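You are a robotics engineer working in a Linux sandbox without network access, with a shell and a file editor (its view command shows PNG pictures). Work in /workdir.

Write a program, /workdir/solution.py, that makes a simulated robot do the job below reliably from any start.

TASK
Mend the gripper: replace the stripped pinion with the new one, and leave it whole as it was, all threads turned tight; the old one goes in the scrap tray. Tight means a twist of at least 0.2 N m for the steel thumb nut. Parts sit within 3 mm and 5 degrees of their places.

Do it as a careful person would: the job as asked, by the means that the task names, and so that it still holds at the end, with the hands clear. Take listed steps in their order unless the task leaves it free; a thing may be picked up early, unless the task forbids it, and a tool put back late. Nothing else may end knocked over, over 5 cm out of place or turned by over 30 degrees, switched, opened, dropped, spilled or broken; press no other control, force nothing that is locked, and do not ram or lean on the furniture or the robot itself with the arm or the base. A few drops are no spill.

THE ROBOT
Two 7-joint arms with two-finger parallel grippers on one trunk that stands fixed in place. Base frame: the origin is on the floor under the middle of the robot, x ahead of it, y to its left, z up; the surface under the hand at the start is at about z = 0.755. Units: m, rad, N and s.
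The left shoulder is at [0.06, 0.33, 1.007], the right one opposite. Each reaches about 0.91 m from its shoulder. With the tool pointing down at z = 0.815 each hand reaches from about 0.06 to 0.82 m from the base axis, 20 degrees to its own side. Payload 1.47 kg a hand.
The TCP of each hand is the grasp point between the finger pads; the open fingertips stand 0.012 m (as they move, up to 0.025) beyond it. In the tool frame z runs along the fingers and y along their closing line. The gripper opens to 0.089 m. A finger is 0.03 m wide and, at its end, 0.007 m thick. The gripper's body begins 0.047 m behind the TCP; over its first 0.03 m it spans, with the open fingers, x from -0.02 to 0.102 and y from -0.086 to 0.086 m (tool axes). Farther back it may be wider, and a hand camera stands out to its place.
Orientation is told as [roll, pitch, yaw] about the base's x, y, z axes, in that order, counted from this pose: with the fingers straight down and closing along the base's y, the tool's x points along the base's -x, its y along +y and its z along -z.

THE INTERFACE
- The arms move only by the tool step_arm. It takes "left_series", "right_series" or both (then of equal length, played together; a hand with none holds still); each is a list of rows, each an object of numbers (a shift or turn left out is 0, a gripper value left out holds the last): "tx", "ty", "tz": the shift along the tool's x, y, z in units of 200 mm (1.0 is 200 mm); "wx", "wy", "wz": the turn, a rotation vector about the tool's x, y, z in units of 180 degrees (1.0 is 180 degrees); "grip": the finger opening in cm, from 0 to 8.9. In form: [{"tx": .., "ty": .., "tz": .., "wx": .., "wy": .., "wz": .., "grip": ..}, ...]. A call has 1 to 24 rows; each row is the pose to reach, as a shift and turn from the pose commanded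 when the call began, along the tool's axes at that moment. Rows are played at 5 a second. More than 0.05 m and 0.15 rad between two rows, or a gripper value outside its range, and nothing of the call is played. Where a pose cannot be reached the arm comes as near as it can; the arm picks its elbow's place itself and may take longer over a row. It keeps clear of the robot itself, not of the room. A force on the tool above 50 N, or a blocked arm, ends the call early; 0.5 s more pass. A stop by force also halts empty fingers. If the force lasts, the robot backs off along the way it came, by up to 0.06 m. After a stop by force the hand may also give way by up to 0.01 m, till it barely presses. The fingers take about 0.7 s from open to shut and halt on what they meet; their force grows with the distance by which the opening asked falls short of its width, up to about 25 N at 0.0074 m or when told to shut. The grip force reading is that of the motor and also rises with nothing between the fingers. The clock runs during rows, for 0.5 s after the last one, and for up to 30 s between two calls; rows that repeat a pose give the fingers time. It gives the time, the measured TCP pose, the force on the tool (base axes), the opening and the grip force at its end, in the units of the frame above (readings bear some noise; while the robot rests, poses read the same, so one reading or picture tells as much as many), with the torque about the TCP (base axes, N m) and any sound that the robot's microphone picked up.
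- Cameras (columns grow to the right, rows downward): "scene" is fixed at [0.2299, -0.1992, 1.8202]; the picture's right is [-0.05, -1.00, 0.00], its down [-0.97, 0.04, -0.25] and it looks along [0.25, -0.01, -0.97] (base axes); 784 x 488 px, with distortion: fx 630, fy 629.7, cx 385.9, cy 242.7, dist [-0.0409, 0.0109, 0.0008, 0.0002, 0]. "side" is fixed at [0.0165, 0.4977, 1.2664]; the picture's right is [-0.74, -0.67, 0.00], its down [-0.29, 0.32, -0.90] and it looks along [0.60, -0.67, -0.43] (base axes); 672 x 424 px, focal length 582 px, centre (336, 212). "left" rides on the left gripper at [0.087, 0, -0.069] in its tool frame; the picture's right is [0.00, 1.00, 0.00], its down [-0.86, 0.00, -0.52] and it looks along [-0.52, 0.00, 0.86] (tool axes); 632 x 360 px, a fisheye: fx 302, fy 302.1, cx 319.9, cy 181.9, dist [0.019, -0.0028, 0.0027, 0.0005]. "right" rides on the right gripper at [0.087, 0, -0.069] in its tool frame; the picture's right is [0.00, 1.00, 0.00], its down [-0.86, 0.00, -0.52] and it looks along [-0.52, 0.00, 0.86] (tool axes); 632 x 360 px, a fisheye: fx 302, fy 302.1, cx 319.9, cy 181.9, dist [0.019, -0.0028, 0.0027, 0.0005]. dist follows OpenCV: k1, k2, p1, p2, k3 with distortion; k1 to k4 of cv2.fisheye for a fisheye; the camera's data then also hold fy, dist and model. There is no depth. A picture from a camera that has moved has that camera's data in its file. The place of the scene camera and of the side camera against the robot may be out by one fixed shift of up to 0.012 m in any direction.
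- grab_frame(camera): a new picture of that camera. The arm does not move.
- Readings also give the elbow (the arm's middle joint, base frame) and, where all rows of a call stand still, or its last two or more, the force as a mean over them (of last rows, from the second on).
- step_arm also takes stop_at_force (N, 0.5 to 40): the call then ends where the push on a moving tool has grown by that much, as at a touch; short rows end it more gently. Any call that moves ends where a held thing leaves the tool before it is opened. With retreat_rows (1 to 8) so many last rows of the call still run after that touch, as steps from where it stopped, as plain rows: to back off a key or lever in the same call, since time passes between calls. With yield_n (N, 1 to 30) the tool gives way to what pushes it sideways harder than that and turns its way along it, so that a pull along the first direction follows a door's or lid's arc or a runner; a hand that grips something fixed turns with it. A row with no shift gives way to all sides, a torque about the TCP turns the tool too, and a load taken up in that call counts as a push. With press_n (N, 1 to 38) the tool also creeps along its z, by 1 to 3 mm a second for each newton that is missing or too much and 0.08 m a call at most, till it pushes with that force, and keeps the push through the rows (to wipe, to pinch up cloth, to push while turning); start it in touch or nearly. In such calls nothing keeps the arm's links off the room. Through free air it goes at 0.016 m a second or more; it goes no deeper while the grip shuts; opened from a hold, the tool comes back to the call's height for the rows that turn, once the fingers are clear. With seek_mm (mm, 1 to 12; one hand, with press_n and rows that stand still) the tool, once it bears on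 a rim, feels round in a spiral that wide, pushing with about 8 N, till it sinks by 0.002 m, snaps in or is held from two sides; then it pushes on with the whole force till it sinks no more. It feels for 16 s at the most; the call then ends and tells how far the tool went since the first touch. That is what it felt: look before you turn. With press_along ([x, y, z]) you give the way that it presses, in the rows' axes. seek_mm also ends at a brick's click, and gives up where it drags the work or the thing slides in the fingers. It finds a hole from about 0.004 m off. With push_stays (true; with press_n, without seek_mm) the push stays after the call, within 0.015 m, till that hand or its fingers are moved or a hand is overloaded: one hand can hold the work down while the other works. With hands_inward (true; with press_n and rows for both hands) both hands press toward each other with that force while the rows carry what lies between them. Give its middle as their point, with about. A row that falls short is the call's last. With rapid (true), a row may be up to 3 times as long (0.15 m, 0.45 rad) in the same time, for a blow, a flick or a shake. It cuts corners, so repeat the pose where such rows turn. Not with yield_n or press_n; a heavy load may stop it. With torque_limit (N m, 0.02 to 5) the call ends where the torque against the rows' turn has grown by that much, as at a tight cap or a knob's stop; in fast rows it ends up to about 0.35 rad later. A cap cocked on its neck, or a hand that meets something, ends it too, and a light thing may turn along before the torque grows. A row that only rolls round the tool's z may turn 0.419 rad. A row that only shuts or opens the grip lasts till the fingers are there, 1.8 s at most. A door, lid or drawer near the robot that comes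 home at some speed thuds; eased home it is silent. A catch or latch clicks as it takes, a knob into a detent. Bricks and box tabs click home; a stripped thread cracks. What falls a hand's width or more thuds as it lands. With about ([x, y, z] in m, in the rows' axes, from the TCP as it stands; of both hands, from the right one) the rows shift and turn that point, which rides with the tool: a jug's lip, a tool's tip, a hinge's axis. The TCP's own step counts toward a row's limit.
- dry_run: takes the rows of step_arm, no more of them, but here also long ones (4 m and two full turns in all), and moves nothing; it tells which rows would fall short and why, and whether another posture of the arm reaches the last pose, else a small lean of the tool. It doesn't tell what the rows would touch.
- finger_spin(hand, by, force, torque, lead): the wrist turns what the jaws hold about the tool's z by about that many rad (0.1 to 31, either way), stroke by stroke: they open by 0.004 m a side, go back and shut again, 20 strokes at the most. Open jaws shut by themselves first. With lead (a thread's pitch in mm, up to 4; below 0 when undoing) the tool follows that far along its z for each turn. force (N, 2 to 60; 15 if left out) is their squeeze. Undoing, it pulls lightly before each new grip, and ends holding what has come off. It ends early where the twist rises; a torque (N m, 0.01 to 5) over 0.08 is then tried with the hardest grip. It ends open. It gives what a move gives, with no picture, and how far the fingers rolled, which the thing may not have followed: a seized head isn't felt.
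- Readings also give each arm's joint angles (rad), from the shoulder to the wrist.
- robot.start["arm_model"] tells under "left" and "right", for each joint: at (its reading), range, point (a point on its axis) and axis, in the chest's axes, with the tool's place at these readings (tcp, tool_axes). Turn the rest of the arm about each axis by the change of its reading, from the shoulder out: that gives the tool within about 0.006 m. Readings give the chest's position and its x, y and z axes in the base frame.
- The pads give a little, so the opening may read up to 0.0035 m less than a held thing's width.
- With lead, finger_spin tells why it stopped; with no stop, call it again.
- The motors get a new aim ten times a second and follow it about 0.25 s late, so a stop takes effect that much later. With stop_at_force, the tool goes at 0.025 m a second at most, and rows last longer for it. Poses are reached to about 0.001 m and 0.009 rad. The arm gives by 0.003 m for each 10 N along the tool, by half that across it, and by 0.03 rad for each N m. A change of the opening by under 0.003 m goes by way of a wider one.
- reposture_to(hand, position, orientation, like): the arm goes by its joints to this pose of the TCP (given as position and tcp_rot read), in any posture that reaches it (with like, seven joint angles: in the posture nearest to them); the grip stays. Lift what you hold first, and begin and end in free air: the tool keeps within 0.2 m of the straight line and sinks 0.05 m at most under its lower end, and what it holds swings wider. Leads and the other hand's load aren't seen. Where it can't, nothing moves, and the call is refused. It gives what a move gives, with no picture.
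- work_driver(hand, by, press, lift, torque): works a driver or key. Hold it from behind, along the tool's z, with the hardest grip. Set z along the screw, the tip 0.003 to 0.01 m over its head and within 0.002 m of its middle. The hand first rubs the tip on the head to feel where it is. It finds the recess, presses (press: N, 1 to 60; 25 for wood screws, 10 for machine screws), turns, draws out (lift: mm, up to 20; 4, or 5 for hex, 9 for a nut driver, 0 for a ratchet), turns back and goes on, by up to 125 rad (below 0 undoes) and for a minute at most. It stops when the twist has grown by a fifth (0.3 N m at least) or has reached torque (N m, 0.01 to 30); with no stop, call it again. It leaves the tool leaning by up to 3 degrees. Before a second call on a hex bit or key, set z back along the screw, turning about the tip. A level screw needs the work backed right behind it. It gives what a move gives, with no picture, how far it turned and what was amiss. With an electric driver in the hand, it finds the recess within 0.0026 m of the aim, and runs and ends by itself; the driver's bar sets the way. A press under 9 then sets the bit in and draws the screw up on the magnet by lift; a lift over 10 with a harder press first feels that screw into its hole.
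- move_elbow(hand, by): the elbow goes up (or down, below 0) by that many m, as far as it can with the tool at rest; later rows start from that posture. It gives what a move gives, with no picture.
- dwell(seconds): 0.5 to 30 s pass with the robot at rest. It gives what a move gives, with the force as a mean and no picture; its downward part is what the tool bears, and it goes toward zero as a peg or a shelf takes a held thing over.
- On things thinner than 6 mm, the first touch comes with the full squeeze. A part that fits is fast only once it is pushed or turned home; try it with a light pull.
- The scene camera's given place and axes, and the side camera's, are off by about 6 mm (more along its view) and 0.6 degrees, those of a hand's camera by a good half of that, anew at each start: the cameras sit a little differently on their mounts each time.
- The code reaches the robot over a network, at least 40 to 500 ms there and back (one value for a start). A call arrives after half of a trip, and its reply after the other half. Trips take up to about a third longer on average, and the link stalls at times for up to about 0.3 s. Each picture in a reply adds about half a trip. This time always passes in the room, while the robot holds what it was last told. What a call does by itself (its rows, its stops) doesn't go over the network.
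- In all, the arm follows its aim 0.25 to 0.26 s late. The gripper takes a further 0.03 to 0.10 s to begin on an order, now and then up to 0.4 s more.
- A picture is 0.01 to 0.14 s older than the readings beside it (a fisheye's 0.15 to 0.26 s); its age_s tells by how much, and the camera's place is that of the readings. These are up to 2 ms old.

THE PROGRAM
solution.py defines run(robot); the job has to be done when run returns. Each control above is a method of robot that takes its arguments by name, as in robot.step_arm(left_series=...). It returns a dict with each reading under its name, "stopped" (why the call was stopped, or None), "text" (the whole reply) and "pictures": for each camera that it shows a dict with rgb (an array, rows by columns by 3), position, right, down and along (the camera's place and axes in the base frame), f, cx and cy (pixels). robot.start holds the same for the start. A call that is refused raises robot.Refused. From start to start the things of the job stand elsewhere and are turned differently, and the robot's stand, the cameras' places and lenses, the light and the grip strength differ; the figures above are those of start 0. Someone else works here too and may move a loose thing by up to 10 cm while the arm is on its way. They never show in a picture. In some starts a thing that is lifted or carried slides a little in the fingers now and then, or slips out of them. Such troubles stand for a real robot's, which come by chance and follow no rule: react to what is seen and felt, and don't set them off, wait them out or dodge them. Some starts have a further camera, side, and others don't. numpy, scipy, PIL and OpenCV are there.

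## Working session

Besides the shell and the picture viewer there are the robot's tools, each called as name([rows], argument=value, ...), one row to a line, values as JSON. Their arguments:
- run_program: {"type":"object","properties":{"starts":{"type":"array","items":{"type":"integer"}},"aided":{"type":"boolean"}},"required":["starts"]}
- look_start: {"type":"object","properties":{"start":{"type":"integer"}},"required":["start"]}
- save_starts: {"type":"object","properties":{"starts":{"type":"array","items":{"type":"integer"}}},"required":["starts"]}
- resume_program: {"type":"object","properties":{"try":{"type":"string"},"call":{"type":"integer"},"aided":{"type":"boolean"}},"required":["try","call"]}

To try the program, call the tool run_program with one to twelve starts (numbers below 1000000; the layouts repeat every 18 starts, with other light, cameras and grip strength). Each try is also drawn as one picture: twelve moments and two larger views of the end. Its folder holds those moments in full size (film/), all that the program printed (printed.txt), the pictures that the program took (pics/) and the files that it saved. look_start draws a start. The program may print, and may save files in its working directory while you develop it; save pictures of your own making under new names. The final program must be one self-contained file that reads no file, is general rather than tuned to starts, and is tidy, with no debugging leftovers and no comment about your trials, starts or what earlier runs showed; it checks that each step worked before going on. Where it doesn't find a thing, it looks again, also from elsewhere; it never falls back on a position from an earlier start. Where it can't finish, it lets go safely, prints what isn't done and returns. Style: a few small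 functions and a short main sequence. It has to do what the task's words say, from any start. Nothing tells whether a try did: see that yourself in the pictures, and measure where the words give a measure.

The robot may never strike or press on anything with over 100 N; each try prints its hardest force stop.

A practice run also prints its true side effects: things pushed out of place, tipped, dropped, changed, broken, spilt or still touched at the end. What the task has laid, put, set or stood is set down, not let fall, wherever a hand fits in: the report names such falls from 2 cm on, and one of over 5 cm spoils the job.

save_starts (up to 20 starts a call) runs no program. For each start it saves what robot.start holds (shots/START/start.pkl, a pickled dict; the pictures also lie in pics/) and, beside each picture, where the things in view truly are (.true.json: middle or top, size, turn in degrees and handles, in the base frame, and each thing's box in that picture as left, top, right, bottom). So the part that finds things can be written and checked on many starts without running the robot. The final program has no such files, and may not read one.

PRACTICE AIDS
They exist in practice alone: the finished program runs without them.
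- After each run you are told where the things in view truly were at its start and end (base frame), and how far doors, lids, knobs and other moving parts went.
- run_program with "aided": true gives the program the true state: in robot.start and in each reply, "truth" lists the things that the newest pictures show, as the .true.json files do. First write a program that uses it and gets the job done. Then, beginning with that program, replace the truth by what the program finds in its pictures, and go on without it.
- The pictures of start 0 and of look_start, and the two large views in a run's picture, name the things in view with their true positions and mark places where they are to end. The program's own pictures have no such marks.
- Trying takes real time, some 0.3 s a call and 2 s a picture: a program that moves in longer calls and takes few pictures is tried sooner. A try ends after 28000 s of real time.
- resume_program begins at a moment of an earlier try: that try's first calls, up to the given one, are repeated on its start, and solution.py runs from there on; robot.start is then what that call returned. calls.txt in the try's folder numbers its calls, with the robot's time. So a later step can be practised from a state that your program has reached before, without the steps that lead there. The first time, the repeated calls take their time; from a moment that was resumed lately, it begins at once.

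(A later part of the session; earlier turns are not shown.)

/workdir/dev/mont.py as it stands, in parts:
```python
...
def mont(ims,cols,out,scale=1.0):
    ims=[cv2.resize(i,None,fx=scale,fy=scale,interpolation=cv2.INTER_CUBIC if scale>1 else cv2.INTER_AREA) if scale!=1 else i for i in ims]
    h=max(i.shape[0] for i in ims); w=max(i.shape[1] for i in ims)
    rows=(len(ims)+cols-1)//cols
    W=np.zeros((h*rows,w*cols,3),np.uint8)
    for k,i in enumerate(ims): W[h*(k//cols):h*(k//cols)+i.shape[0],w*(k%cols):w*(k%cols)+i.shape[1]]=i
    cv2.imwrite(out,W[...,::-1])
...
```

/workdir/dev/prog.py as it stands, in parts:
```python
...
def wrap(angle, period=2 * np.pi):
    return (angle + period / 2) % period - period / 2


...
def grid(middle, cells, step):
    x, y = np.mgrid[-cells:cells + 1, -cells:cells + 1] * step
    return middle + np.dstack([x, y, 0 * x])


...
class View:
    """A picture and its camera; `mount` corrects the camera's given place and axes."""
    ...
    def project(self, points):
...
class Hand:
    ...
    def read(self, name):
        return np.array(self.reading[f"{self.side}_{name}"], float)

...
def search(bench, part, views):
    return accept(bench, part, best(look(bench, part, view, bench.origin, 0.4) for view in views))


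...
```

run_program(starts=[5,23,41,59,77,3,21,39,57,75,15,33], aided=true)

```text
start 5: the program ran to its end; ended at 507 s after 266 calls; force stops 0; side effects: none; picture: runs/029_start5/film.png
truly, at the start (base frame, m): pinion middle [0.51, 0.238, 0.771], turned -94.0 degrees; bronze sleeve middle [0.42, 0.23, 0.845], turned -90.0 degrees; bearing bridge middle [0.42, 0.23, 0.857], turned -90.0 degrees; steel thumb nut middle [0.42, 0.282, 0.869], turned -90.0 degrees; steel thumb nut middle [0.42, 0.178, 0.869], turned -90.0 degrees; stripped pinion middle [0.42, 0.23, 0.827], turned -90.0 degrees; scrap top [0.38, 0.44, 0.759], turned -90.0 degrees; gripper leaflet middle [0.501, -0.081, 0.888], turned -87.0 degrees; scrap tray middle [0.38, 0.44, 0.769], turned -90.0 degrees
truly, at the end (base frame, m): pinion middle [0.517, 0.244, 0.767], turned -85.0 degrees; bronze sleeve middle [0.549, 0.427, 0.761], turned 39.0 degrees; bearing bridge middle [0.573, 0.341, 0.759], turned -90.0 degrees; steel thumb nut middle [0.419, 0.327, 0.768], turned -96.0 degrees; steel thumb nut middle [0.516, 0.416, 0.762], turned 144.0 degrees; stripped pinion middle [0.547, 0.423, 0.78], turned -87.0 degrees; scrap top [0.351, 0.446, 0.759], turned -89.0 degrees; scrap tray middle [0.351, 0.446, 0.769], turned -89.0 degrees; gripper leaflet middle [0.501, -0.081, 0.888], turned -87.0 degrees; teaspoon middle [0.795, 0.34, 0.747], turned 8.0 degrees; milk jug middle [0.785, 0.47, 0.79], turned 100.0 degrees

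start 23: the program ran to its end; ended at 604 s after 295 calls; force stops 0; side effects: gr scrap was pushed out of place; gr worn was dropped, not set down; picture: runs/029_start23/film.png
truly, at the start (base frame, m): pinion middle [0.51, 0.238, 0.771], turned -94.0 degrees; bronze sleeve middle [0.42, 0.23, 0.845], turned -90.0 degrees; bearing bridge middle [0.42, 0.23, 0.857], turned -90.0 degrees; steel thumb nut middle [0.42, 0.282, 0.869], turned -90.0 degrees; steel thumb nut middle [0.42, 0.178, 0.869], turned -90.0 degrees; stripped pinion middle [0.42, 0.23, 0.827], turned -90.0 degrees; scrap top [0.38, 0.44, 0.759], turned -90.0 degrees; gripper leaflet middle [0.501, -0.081, 0.888], turned -87.0 degrees; scrap tray middle [0.38, 0.44, 0.769], turned -90.0 degrees
truly, at the end (base frame, m): pinion middle [0.516, 0.237, 0.767], turned -83.0 degrees; bronze sleeve middle [0.556, 0.43, 0.763], turned 161.0 degrees; bearing bridge middle [0.564, 0.345, 0.759], turned -90.0 degrees; steel thumb nut middle [0.453, 0.354, 0.768], turned -83.0 degrees; steel thumb nut middle [0.448, 0.418, 0.762], turned 138.0 degrees; stripped pinion middle [0.481, 0.458, 0.767], turned -134.0 degrees; scrap top [0.32, 0.442, 0.759], turned -102.0 degrees; scrap tray middle [0.32, 0.442, 0.769], turned -102.0 degrees; gripper leaflet middle [0.501, -0.081, 0.888], turned -87.0 degrees; teaspoon middle [0.795, 0.34, 0.747], turned 8.0 degrees; milk jug middle [0.785, 0.47, 0.79], turned 100.0 degrees

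start 41: the program ran to its end; ended at 499 s after 252 calls; force stops 0; side effects: none; picture: runs/029_start41/film.png
truly, at the start (base frame, m): pinion middle [0.51, 0.238, 0.771], turned -94.0 degrees; bronze sleeve middle [0.42, 0.23, 0.845], turned -90.0 degrees; bearing bridge middle [0.42, 0.23, 0.857], turned -90.0 degrees; steel thumb nut middle [0.42, 0.282, 0.869], turned -90.0 degrees; steel thumb nut middle [0.42, 0.178, 0.869], turned -90.0 degrees; stripped pinion middle [0.42, 0.23, 0.827], turned -90.0 degrees; scrap top [0.38, 0.44, 0.759], turned -90.0 degrees; gripper leaflet middle [0.501, -0.081, 0.888], turned -87.0 degrees; scrap tray middle [0.38, 0.44, 0.769], turned -90.0 degrees
truly, at the end (base frame, m): pinion middle [0.58, 0.248, 0.767], turned 0.0 degrees; bronze sleeve middle [0.561, 0.492, 0.763], turned -86.0 degrees; bearing bridge middle [0.301, 0.072, 0.759], turned -90.0 degrees; steel thumb nut middle [0.514, 0.477, 0.762], turned 168.0 degrees; steel thumb nut middle [0.608, 0.459, 0.762], turned -138.0 degrees; stripped pinion middle [0.493, 0.497, 0.772], turned -73.0 degrees; scrap top [0.38, 0.44, 0.759], turned -90.0 degrees; scrap tray middle [0.38, 0.44, 0.769], turned -90.0 degrees; milk jug middle [0.785, 0.47, 0.79], turned 100.0 degrees; gripper leaflet middle [0.501, -0.081, 0.888], turned -87.0 degrees; sponge middle [0.945, 0.34, 0.756]

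start 59: the program ran to its end; ended at 616 s after 385 calls; force stops 0; side effects: none; picture: runs/029_start59/film.png
truly, at the start (base frame, m): pinion middle [0.51, 0.238, 0.771], turned -94.0 degrees; bearing bridge middle [0.42, 0.23, 0.857], turned -90.0 degrees; steel thumb nut middle [0.42, 0.282, 0.869], turned -90.0 degrees; steel thumb nut middle [0.42, 0.178, 0.869], turned -90.0 degrees; stripped pinion middle [0.42, 0.23, 0.827], turned -90.0 degrees; scrap top [0.38, 0.44, 0.759], turned -90.0 degrees; gripper leaflet middle [0.501, -0.081, 0.888], turned -87.0 degrees; scrap tray middle [0.38, 0.44, 0.769], turned -90.0 degrees
truly, at the end (base frame, m): pinion middle [0.514, 0.238, 0.767], turned -81.0 degrees; bronze sleeve middle [0.59, 0.422, 0.763], turned -91.0 degrees; bearing bridge middle [0.582, 0.297, 0.759], turned -90.0 degrees; steel thumb nut middle [0.785, 0.329, 0.749], turned -10.0 degrees; steel thumb nut middle [0.619, 0.407, 0.762], turned 171.0 degrees; stripped pinion middle [0.499, 0.38, 0.767], turned -75.0 degrees; scrap top [0.38, 0.44, 0.759], turned -90.0 degrees; scrap tray middle [0.38, 0.44, 0.769], turned -90.0 degrees; gripper leaflet middle [0.501, -0.081, 0.888], turned -87.0 degrees; teaspoon middle [0.801, 0.321, 0.747], turned 27.0 degrees; milk jug middle [0.785, 0.47, 0.79], turned 100.0 degrees

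start 77: the program ran to its end; ended at 632 s after 329 calls; force stops 0; side effects: gr worn was dropped, not set down; picture: runs/029_start77/film.png
truly, at the start (base frame, m): pinion middle [0.51, 0.238, 0.771], turned -94.0 degrees; bronze sleeve middle [0.42, 0.23, 0.845], turned -90.0 degrees; bearing bridge middle [0.42, 0.23, 0.857], turned -90.0 degrees; steel thumb nut middle [0.42, 0.282, 0.869], turned -90.0 degrees; steel thumb nut middle [0.42, 0.178, 0.869], turned -90.0 degrees; stripped pinion middle [0.42, 0.23, 0.827], turned -90.0 degrees; scrap top [0.38, 0.44, 0.759], turned -90.0 degrees; scrap tray middle [0.38, 0.44, 0.769], turned -90.0 degrees; gripper leaflet middle [0.501, -0.081, 0.888], turned -87.0 degrees
truly, at the end (base frame, m): pinion middle [0.516, 0.242, 0.767], turned -86.0 degrees; bronze sleeve middle [0.744, 0.448, 0.746], turned -21.0 degrees; bearing bridge middle [0.582, 0.315, 0.759], turned -90.0 degrees; steel thumb nut middle [0.753, 0.423, 0.747], turned 105.0 degrees; steel thumb nut middle [0.527, 0.41, 0.762], turned 149.0 degrees; stripped pinion middle [0.559, 0.443, 0.769], turned -138.0 degrees; scrap top [0.38, 0.44, 0.759], turned -90.0 degrees; scrap tray middle [0.38, 0.44, 0.769], turned -90.0 degrees; gripper leaflet middle [0.501, -0.081, 0.888], turned -87.0 degrees; milk jug middle [0.786, 0.47, 0.79], turned 101.0 degrees

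start 3: the program ran to its end; ended at 710 s after 332 calls; force stops 0; side effects: gr worn was dropped, not set down; picture: runs/029_start3/film.png
truly, at the start (base frame, m): pinion middle [0.477, -0.061, 0.767], turned -10.0 degrees; bronze sleeve middle [0.52, 0.08, 0.845], turned -90.0 degrees; bearing bridge middle [0.52, 0.08, 0.857], turned -90.0 degrees; steel thumb nut middle [0.52, 0.132, 0.869], turned -90.0 degrees; steel thumb nut middle [0.52, 0.028, 0.869], turned -90.0 degrees; stripped pinion middle [0.52, 0.08, 0.827], turned -90.0 degrees; scrap top [0.48, 0.29, 0.759], turned -90.0 degrees; scrap tray middle [0.48, 0.29, 0.769], turned -90.0 degrees; gripper leaflet middle [0.658, -0.223, 0.888], turned -87.0 degrees
truly, at the end (base frame, m): pinion middle [0.61, 0.263, 0.772], turned -164.0 degrees; bronze sleeve middle [0.629, 0.193, 0.763], turned 81.0 degrees; bearing bridge middle [0.396, -0.065, 0.759], turned -90.0 degrees; steel thumb nut middle [0.724, 0.203, 0.762], turned 81.0 degrees; steel thumb nut middle [0.616, 0.291, 0.762], turned -75.0 degrees; stripped pinion middle [0.678, 0.317, 0.769], turned -99.0 degrees; scrap top [0.48, 0.29, 0.759], turned -90.0 degrees; scrap tray middle [0.48, 0.29, 0.769], turned -90.0 degrees; milk jug middle [0.885, 0.32, 0.79], turned 100.0 degrees; teaspoon middle [0.895, 0.19, 0.747], turned 8.0 degrees

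start 21: the program ran to its end; ended at 650 s after 311 calls; force stops 0; side effects: gr worn was dropped, not set down; picture: runs/029_start21/film.png
truly, at the start (base frame, m): pinion middle [0.477, -0.061, 0.767], turned -10.0 degrees; bearing bridge middle [0.52, 0.08, 0.857], turned -90.0 degrees; steel thumb nut middle [0.52, 0.132, 0.869], turned -90.0 degrees; steel thumb nut middle [0.52, 0.028, 0.869], turned -90.0 degrees; stripped pinion middle [0.52, 0.08, 0.827], turned -90.0 degrees; scrap top [0.48, 0.29, 0.759], turned -90.0 degrees; scrap tray middle [0.48, 0.29, 0.769], turned -90.0 degrees; gripper leaflet middle [0.658, -0.223, 0.888], turned -87.0 degrees
truly, at the end (base frame, m):

start 39: the program ran to its end; ended at 518 s after 284 calls; force stops 0; side effects: none; picture: runs/029_start39/film.png
truly, at the start (base frame, m): pinion middle [0.477, -0.061, 0.767], turned -10.0 degrees; bearing bridge middle [0.52, 0.08, 0.857], turned -90.0 degrees; steel thumb nut middle [0.52, 0.132, 0.869], turned -90.0 degrees; steel thumb nut middle [0.52, 0.028, 0.869], turned -90.0 degrees; stripped pinion middle [0.52, 0.08, 0.827], turned -90.0 degrees; scrap top [0.48, 0.29, 0.759], turned -90.0 degrees; gripper leaflet middle [0.658, -0.223, 0.888], turned -87.0 degrees; scrap tray middle [0.48, 0.29, 0.769], turned -90.0 degrees
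truly, at the end (base frame, m): pinion middle [0.658, 0.277, 0.767], turned 163.0 degrees; bronze sleeve middle [0.749, 0.244, 0.761], turned -45.0 degrees; bearing bridge middle [0.4, -0.06, 0.759], turned -90.0 degrees; steel thumb nut middle [0.66, 0.337, 0.768], turned -114.0 degrees; steel thumb nut middle [0.589, 0.018, 0.776], turned -15.0 degrees; stripped pinion middle [0.605, 0.225, 0.767], turned 147.0 degrees; scrap top [0.48, 0.29, 0.759], turned -90.0 degrees; scrap tray middle [0.48, 0.29, 0.769], turned -90.0 degrees; milk jug middle [0.885, 0.32, 0.79], turned 100.0 degrees; teaspoon middle [0.895, 0.19, 0.747], turned 8.0 degrees; sponge middle [1.045, 0.19, 0.756]

start 57: the program ran to its end; ended at 436 s after 210 calls; force stops 0; side effects: none; picture: runs/029_start57/film.png
truly, at the start (base frame, m): pinion middle [0.477, -0.061, 0.767], turned -10.0 degrees; bronze sleeve middle [0.52, 0.08, 0.845], turned -90.0 degrees; bearing bridge middle [0.52, 0.08, 0.857], turned -90.0 degrees; steel thumb nut middle [0.52, 0.132, 0.869], turned -90.0 degrees; steel thumb nut middle [0.52, 0.028, 0.869], turned -90.0 degrees; stripped pinion middle [0.52, 0.08, 0.827], turned -90.0 degrees; scrap top [0.48, 0.29, 0.759], turned -90.0 degrees; scrap tray middle [0.48, 0.29, 0.769], turned -90.0 degrees; gripper leaflet middle [0.658, -0.223, 0.888], turned -87.0 degrees
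truly, at the end (base frame, m): pinion middle [0.577, 0.184, 0.773], turned 146.0 degrees; bronze sleeve middle [0.52, 0.08, 0.845], turned -90.0 degrees; bearing bridge middle [0.52, 0.08, 0.857], turned -90.0 degrees; steel thumb nut middle [0.52, 0.132, 0.875], turned 130.0 degrees; steel thumb nut middle [0.642, 0.283, 0.762], turned 28.0 degrees; stripped pinion middle [0.52, 0.08, 0.827], turned -90.0 degrees; scrap top [0.48, 0.29, 0.759], turned -90.0 degrees; scrap tray middle [0.48, 0.29, 0.769], turned -90.0 degrees; milk jug middle [0.885, 0.32, 0.79], turned 100.0 degrees; teaspoon middle [0.895, 0.19, 0.747], turned 8.0 degrees; gripper leaflet middle [0.658, -0.223, 0.888], turned -87.0 degrees

start 75: the program ran to its end; ended at 558 s after 282 calls; force stops 0; side effects: gr worn was dropped, not set down; picture: runs/029_start75/film.png
truly, at the start (base frame, m): pinion middle [0.477, -0.061, 0.767], turned -10.0 degrees; bearing bridge middle [0.52, 0.08, 0.857], turned -90.0 degrees; steel thumb nut middle [0.52, 0.132, 0.869], turned -90.0 degrees; steel thumb nut middle [0.52, 0.028, 0.869], turned -90.0 degrees; stripped pinion middle [0.52, 0.08, 0.827], turned -90.0 degrees; scrap top [0.48, 0.29, 0.759], turned -90.0 degrees; scrap tray middle [0.48, 0.29, 0.769], turned -90.0 degrees; gripper leaflet middle [0.658, -0.223, 0.888], turned -87.0 degrees
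truly, at the end (base frame, m): pinion middle [0.682, 0.184, 0.767], turned -127.0 degrees; bronze sleeve middle [0.608, 0.313, 0.763], turned -124.0 degrees; bearing bridge middle [0.397, -0.063, 0.759], turned -90.0 degrees; steel thumb nut middle [0.614, 0.282, 0.768], turned -12.0 degrees; steel thumb nut middle [0.498, 0.212, 0.762], turned -115.0 degrees; stripped pinion middle [0.325, 0.122, 0.767], turned -95.0 degrees; scrap top [0.477, 0.291, 0.759], turned -90.0 degrees; scrap tray middle [0.477, 0.291, 0.769], turned -90.0 degrees; milk jug middle [0.885, 0.32, 0.79], turned 100.0 degrees; teaspoon middle [0.895, 0.19, 0.747], turned 8.0 degrees

start 15: the program ran to its end; ended at 536 s after 246 calls; force stops 0; side effects: gr worn was dropped, not set down; picture: runs/029_start15/film.png
truly, at the start (base frame, m): pinion middle [0.419, -0.088, 0.767], turned -120.0 degrees; bronze sleeve middle [0.52, 0.08, 0.845], turned -90.0 degrees; bearing bridge middle [0.52, 0.08, 0.857], turned -90.0 degrees; steel thumb nut middle [0.52, 0.132, 0.869], turned -90.0 degrees; steel thumb nut middle [0.52, 0.028, 0.869], turned -90.0 degrees; stripped pinion middle [0.52, 0.08, 0.827], turned -90.0 degrees; scrap top [0.48, 0.29, 0.759], turned -90.0 degrees; scrap tray middle [0.48, 0.29, 0.769], turned -90.0 degrees; gripper leaflet middle [0.669, -0.225, 0.888], turned -90.0 degrees
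truly, at the end (base frame, m): pinion middle [0.561, 0.263, 0.767], turned -65.0 degrees; bronze sleeve middle [0.639, 0.312, 0.763], turned 0.0 degrees; bearing bridge middle [0.644, 0.225, 0.759], turned -90.0 degrees; steel thumb nut middle [0.547, 0.176, 0.768], turned -49.0 degrees; steel thumb nut middle [0.55, 0.289, 0.762], turned 26.0 degrees; stripped pinion middle [0.66, 0.294, 0.773], turned -90.0 degrees; scrap top [0.463, 0.293, 0.759], turned -98.0 degrees; scrap tray middle [0.463, 0.293, 0.769], turned -98.0 degrees; milk jug middle [0.885, 0.32, 0.79], turned 100.0 degrees; teaspoon middle [0.895, 0.19, 0.747], turned 8.0 degrees

start 33: the program ran to its end; ended at 526 s after 277 calls; force stops 0; side effects: gr worn was dropped, not set down; picture: runs/029_start33/film.png
truly, at the start (base frame, m): pinion middle [0.419, -0.088, 0.767], turned -120.0 degrees; bronze sleeve middle [0.52, 0.08, 0.845], turned -90.0 degrees; bearing bridge middle [0.52, 0.08, 0.857], turned -90.0 degrees; steel thumb nut middle [0.52, 0.132, 0.869], turned -90.0 degrees; steel thumb nut middle [0.52, 0.028, 0.869], turned -90.0 degrees; stripped pinion middle [0.52, 0.08, 0.827], turned -90.0 degrees; scrap top [0.48, 0.29, 0.759], turned -90.0 degrees; scrap tray middle [0.48, 0.29, 0.769], turned -90.0 degrees; gripper leaflet middle [0.669, -0.225, 0.888], turned -90.0 degrees
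truly, at the end (base frame, m): pinion middle [0.647, 0.234, 0.776], turned -112.0 degrees; bronze sleeve middle [0.61, 0.168, 0.763], turned 90.0 degrees; bearing bridge middle [0.652, 0.204, 0.759], turned -90.0 degrees; steel thumb nut middle [0.58, 0.265, 0.762], turned -153.0 degrees; steel thumb nut middle [0.853, 0.254, 0.747], turned 143.0 degrees; stripped pinion middle [0.653, 0.287, 0.771], turned -105.0 degrees; scrap top [0.461, 0.292, 0.759], turned -92.0 degrees; scrap tray middle [0.461, 0.292, 0.769], turned -92.0 degrees; milk jug middle [0.885, 0.32, 0.79], turned 100.0 degrees
```

```bash
cd /workdir; python3 - <<'E'
import glob,re,collections
T=collections.defaultdict(list)
for f in sorted(glob.glob('runs/029_*/notes.txt')):
    for l in open(f):
        m=re.search(r'RESULT (.*) v (\S+) h (\S+) went (\S+) tilt (\S+) z (\S+)',l)
        if m:
            n=m[1].split()[-1]; T[(n,m[3],m[2])].append('floor' if m[4]=='None' else f"{round(float(m[4])*100)}cm/{m[5]}")
for k in sorted(T): print(k,' '.join(T[k]))
E
grep -h "SKIP\|REAL" runs/029_*/notes.txt | sed 's/^\[[^]]*\] *//' | sort | uniq -c
```

```text
('nut', '0.04', '0.2') 3cm/180 9cm/0 1cm/90 4cm/180 7cm/180 3cm/0 3cm/180
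('nut', '0.06', '0') 10cm/0 12cm/90 0cm/0 1cm/180 6cm/180
('nut', '0.125', '0') 10cm/180 11cm/180 19cm/0 26cm/20 3cm/90 0cm/0 4cm/90
('nut', '0.125', '0.05') 15cm/90 1cm/0 0cm/0 7cm/180 20cm/0 9cm/0 17cm/90 20cm/0 20cm/180
('nut', '0.125', '0.2') 22cm/180 4cm/180 3cm/0
('pinion', '0.04', '0.2') 6cm/120 2cm/0 5cm/0 5cm/0 9cm/20 12cm/90 3cm/0
('pinion', '0.06', '0') 0cm/0 1cm/17 0cm/0 1cm/0 5cm/0 1cm/0 1cm/0
('pinion', '0.125', '0') 7cm/180 4cm/20 4cm/0 1cm/0 0cm/0 2cm/120
('pinion', '0.125', '0.05') 2cm/27 5cm/0 1cm/0 5cm/120 3cm/0
('pinion', '0.125', '0.2') 9cm/180 10cm/180 12cm/0 4cm/0 4cm/0 4cm/0
('sleeve', '0.04', '0.2') 2cm/0
('sleeve', '0.06', '0') 2cm/90 0cm/0
('sleeve', '0.125', '0') 0cm/0 9cm/90 11cm/0 6cm/90 0cm/180 0cm/0 0cm/0 4cm/180 7cm/180
('sleeve', '0.125', '0.05') 3cm/90 4cm/0 1cm/90 8cm/180 0cm/0 1cm/0 4cm/90 5cm/90 19cm/180
('sleeve', '0.125', '0.2') 5cm/0
      1 SKIP bridge the bridge is not in the fingers
      1 SKIP left nut the left hand was stopped in row 8 (left hand): the held thing left the tool; the commanded pose is now the measured one
      7 SKIP new pinion the new pinion is not in the fingers
      1 SKIP new pinion the new pinion lay against something and has to be set down flat
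      1 SKIP right nut the fingers met something at the right nut
      1 SKIP right nut the left hand was stopped in row 9 (left hand): the held thing left the tool; the commanded pose is now the measured one
      1 SKIP sleeve the fingers met something at the sleeve
      1 SKIP sleeve the left hand was stopped in row 11 (left hand): the held thing left the tool; the commanded pose is now the measured one
      1 SKIP sleeve the sleeve is not in the fingers
      1 SKIP stripped pinion the left hand was stopped in row 7 (left hand): the held thing left the tool; the commanded pose is now the measured one
      1 SKIP stripped pinion the stripped pinion is not in the fingers
```

```bash
cd /workdir
cat > dev/strays.py <<'E'
import pickle,glob,re,numpy as np,sys,cv2
sys.path.insert(0,'/workdir/dev')
import prog as P
TRUE={'left nut':'steel thumb nut','right nut':'steel thumb nut','bridge':'bearing bridge','sleeve':'bronze sleeve','new pinion':'pinion','stripped pinion':'stripped pinion'}
KIND={'left nut':P.NUT,'right nut':P.NUT,'bridge':P.BRIDGE,'sleeve':P.SLEEVE,'new pinion':P.PINION,'stripped pinion':P.PINION}
def build():
    out=[]
    for d in sorted(glob.glob('/workdir/runs/02[89]_*')):
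        L,C=pickle.load(open(d+'/log.pkl','rb')); B=pickle.load(open(d+'/more.pkl','rb'))[1]
        idx=[i for i,l in enumerate(L) if l['tag']=='strayclose']
        for k in range(0,len(idx)-2,3):
            i=idx[k]; close=L[i:i+3]; over=[l for l in L[i-5:i] if l['tag']=='stray']
            name=close[0]['part']; c=[o for l in close[1:2] for o in l['truth'] if o['name']==TRUE[name]]
            if not c: continue
            o=min(c,key=lambda o:np.linalg.norm(np.array(o['centre'][:2])-close[1]['p'][:2]))
            out.append(dict(run=d[-11:],i=i,name=name,close=close,over=over,centre=np.array(o['centre']),tilt=o['tilt'],yaw=o['yaw'],B=B,truth=close[1]['truth'],survey=L[:9]))
    return out
def load():
    try: return pickle.load(open('/workdir/dev/strays.pkl','rb'))
    except FileNotFoundError:
        S=build(); pickle.dump(S,open('/workdir/dev/strays.pkl','wb')); return S
def view(s,l): return P.View(l,s['B']['mounts'][l['side']])
def crop(s,l,half=0.035,n=120):
    v=view(s,l); sp=v.project(P.grid(s['centre'],n//2,2*half/n)).astype(np.float32)
    return cv2.remap(l['rgb'],sp,None,cv2.INTER_CUBIC)[::-1,::-1].copy()
if __name__=='__main__':
    from mont import mont
    S=load(); print(len(S)); ims=[]
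    for k,s in enumerate(S):
        if sys.argv[1] in s['name']:
            im=np.hstack([crop(s,l) for l in s['close']]); cv2.putText(im,f"{k} t{s['tilt']} y{s['yaw']:.0f} z{s['centre'][2]}",(2,11),0,0.42,(255,255,0),1); ims.append(im)
    mont(ims,4,'/workdir/view/a.png',1.1)
E
rm -f dev/strays.pkl; python3 dev/strays.py nut
```

```text
86
```

View /workdir/view/a.png

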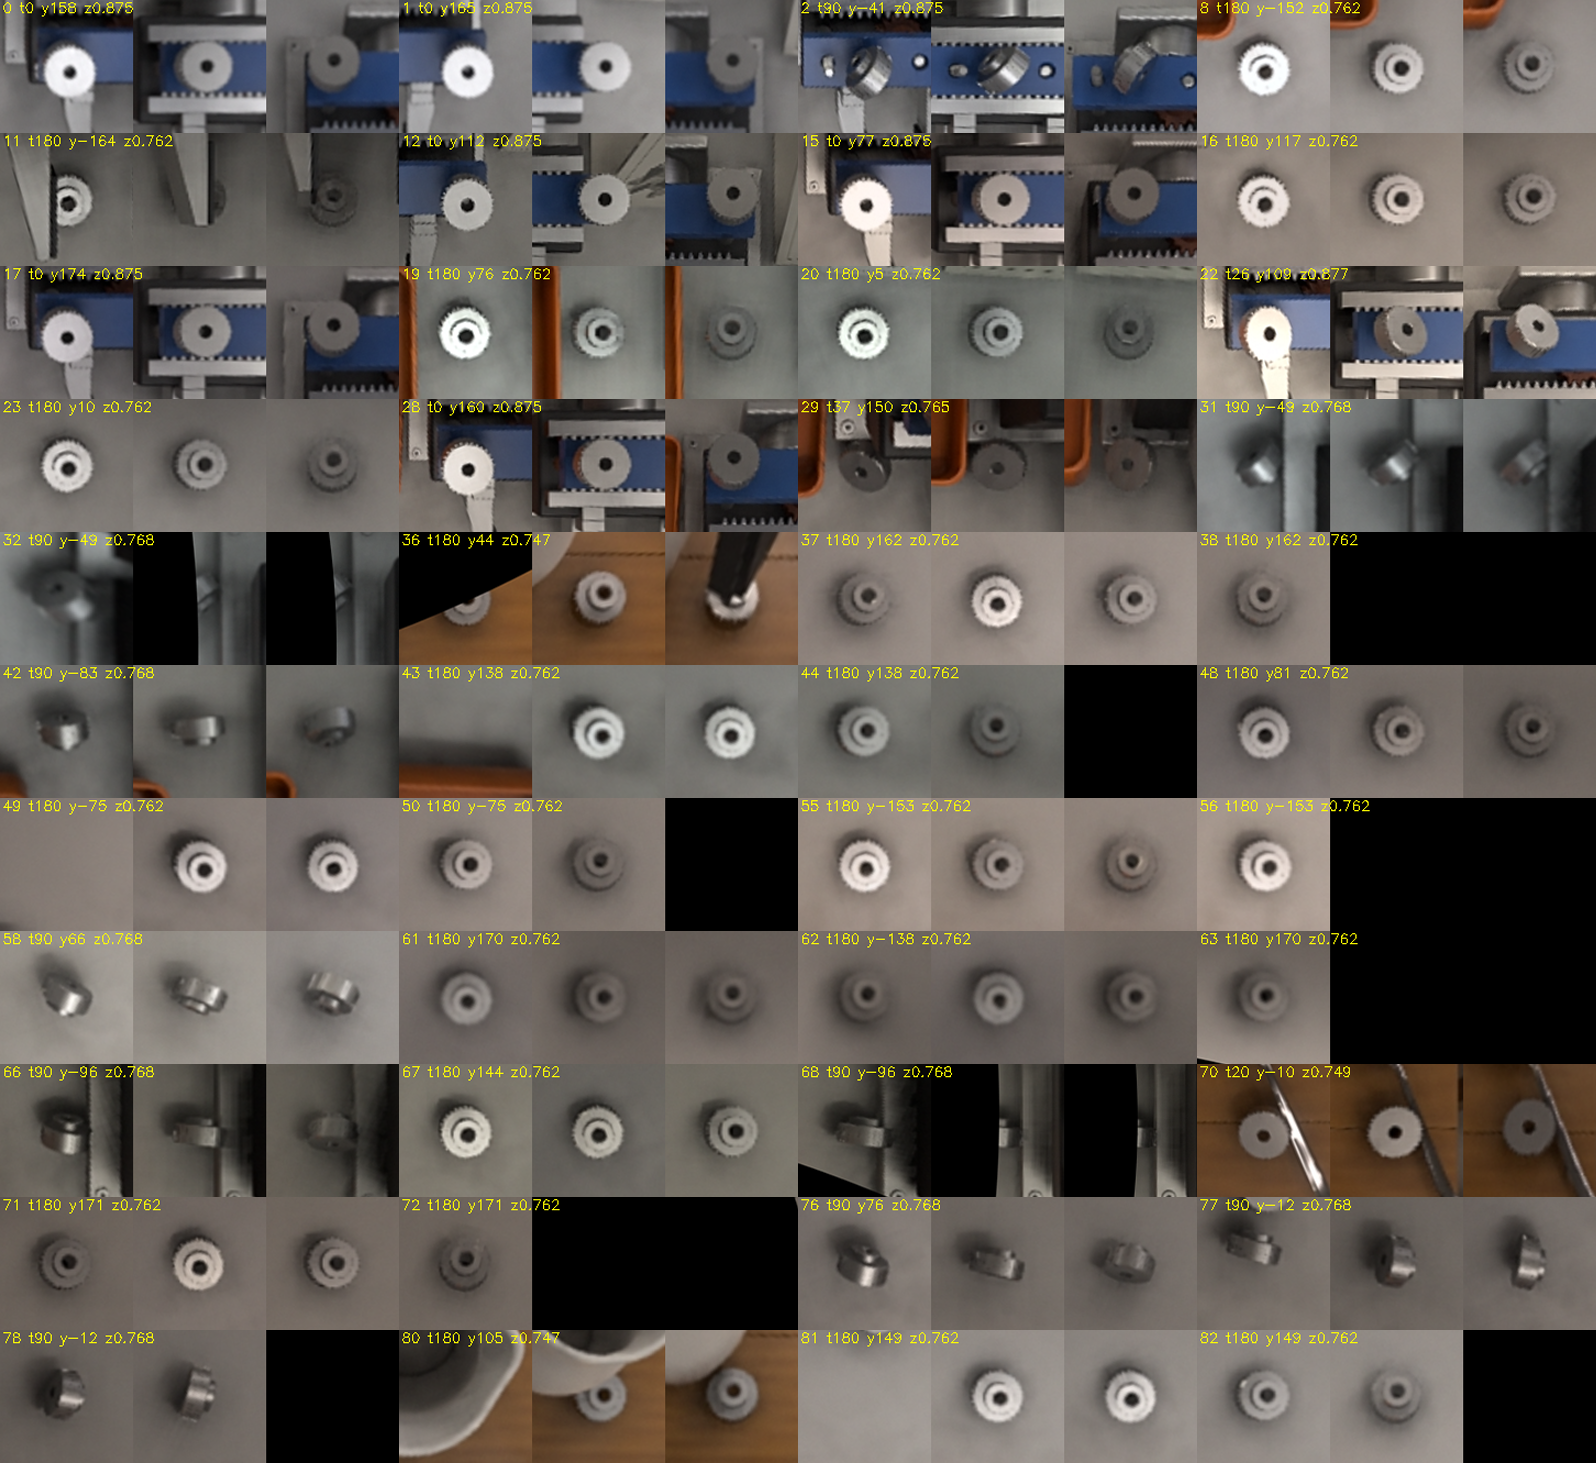

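```bash
cd /workdir; python3 - <<'E'
s=open('dev/strays.py').read()
s=s.replace("""        for k in range(0,len(idx)-2,3):
            i=idx[k];""","""        for i in [i for i in idx if abs(P.wrap(L[i]['rot'][2]+np.pi-np.radians(20)))<0.1]:
            """).replace("             close=","            close=")
s=s.replace("if sys.argv[1] in s['name']:","if any(a in s['name'] for a in sys.argv[1:]):")
open('dev/strays.py','w').write(s)
E
rm dev/strays.pkl; python3 dev/strays.py pinion sleeve bridge
```

```text
67
```

View /workdir/view/a.png

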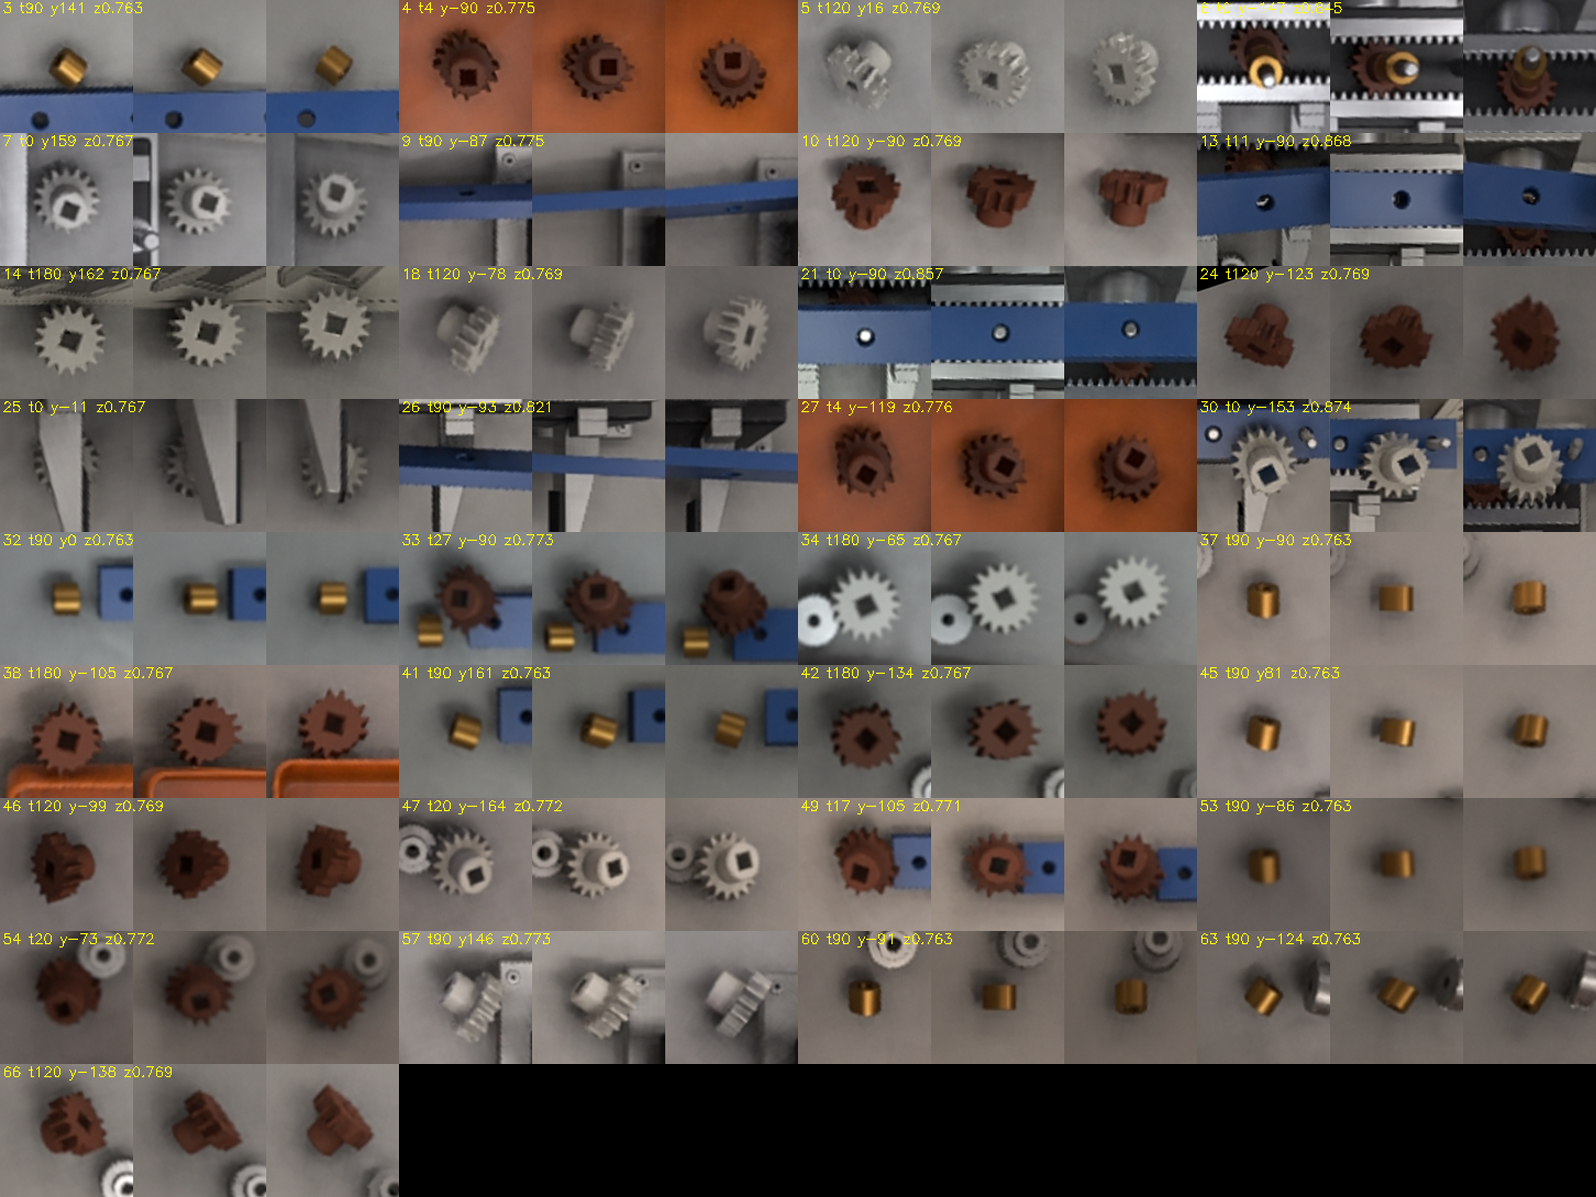

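```bash
cd /workdir; python3 - <<'E'
import pickle,numpy as np
s=pickle.load(open('shots/0/start.pkl','rb'))
m=s['arm_model']['left']
for k in m: print(k,np.round(m[k],3).tolist())
print(np.round(np.array(m['point'])-m['tcp'],3))
E
ls runs/027_start77/film | head -20
```

```text
at [0.673, -0.267, -0.032, 1.924, -0.008, 1.484, -2.499]
range [[-3.054, 3.054], [-2.025, 2.059], [-3.054, 3.054], [-0.052, 3.159], [-3.054, 3.054], [-1.658, 3.107], [-3.054, 3.054]]
point [[0.06, 0.33, 0.0], [0.06, 0.33, 0.0], [-0.0, 0.378, 0.283], [0.04, 0.348, 0.296], [0.319, 0.14, 0.344], [0.319, 0.14, 0.344], [0.38, 0.094, 0.247]]
axis [[0.0, 0.0, -1.0], [0.623, 0.782, 0.0], [0.206, -0.164, -0.965], [0.599, 0.801, -0.008], [-0.797, 0.597, 0.087], [0.599, 0.8, 0.0], [0.0, 0.0, 1.0]]
00_0s.png
01_25s.png
02_91s.png
03_117s.png
04_170s.png
05_212s.png
06_295s.png
07_367s.png
08_508s.png
09_632s.png
10_826s.png
11_885s.pngTraceback (most recent call last):
  File "<stdin>", line 4, in <module>
    return _wrapfunc(a, 'round', decimals=decimals, out=out)
    return _wrapit(obj, method, *args, **kwds)
    result = getattr(arr, method)(*args, **kwds)
numpy._core._exceptions._UFuncOutputCastingError: Cannot cast ufunc 'multiply' output from dtype('float64') to dtype('bool') with casting rule 'same_kind'
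```

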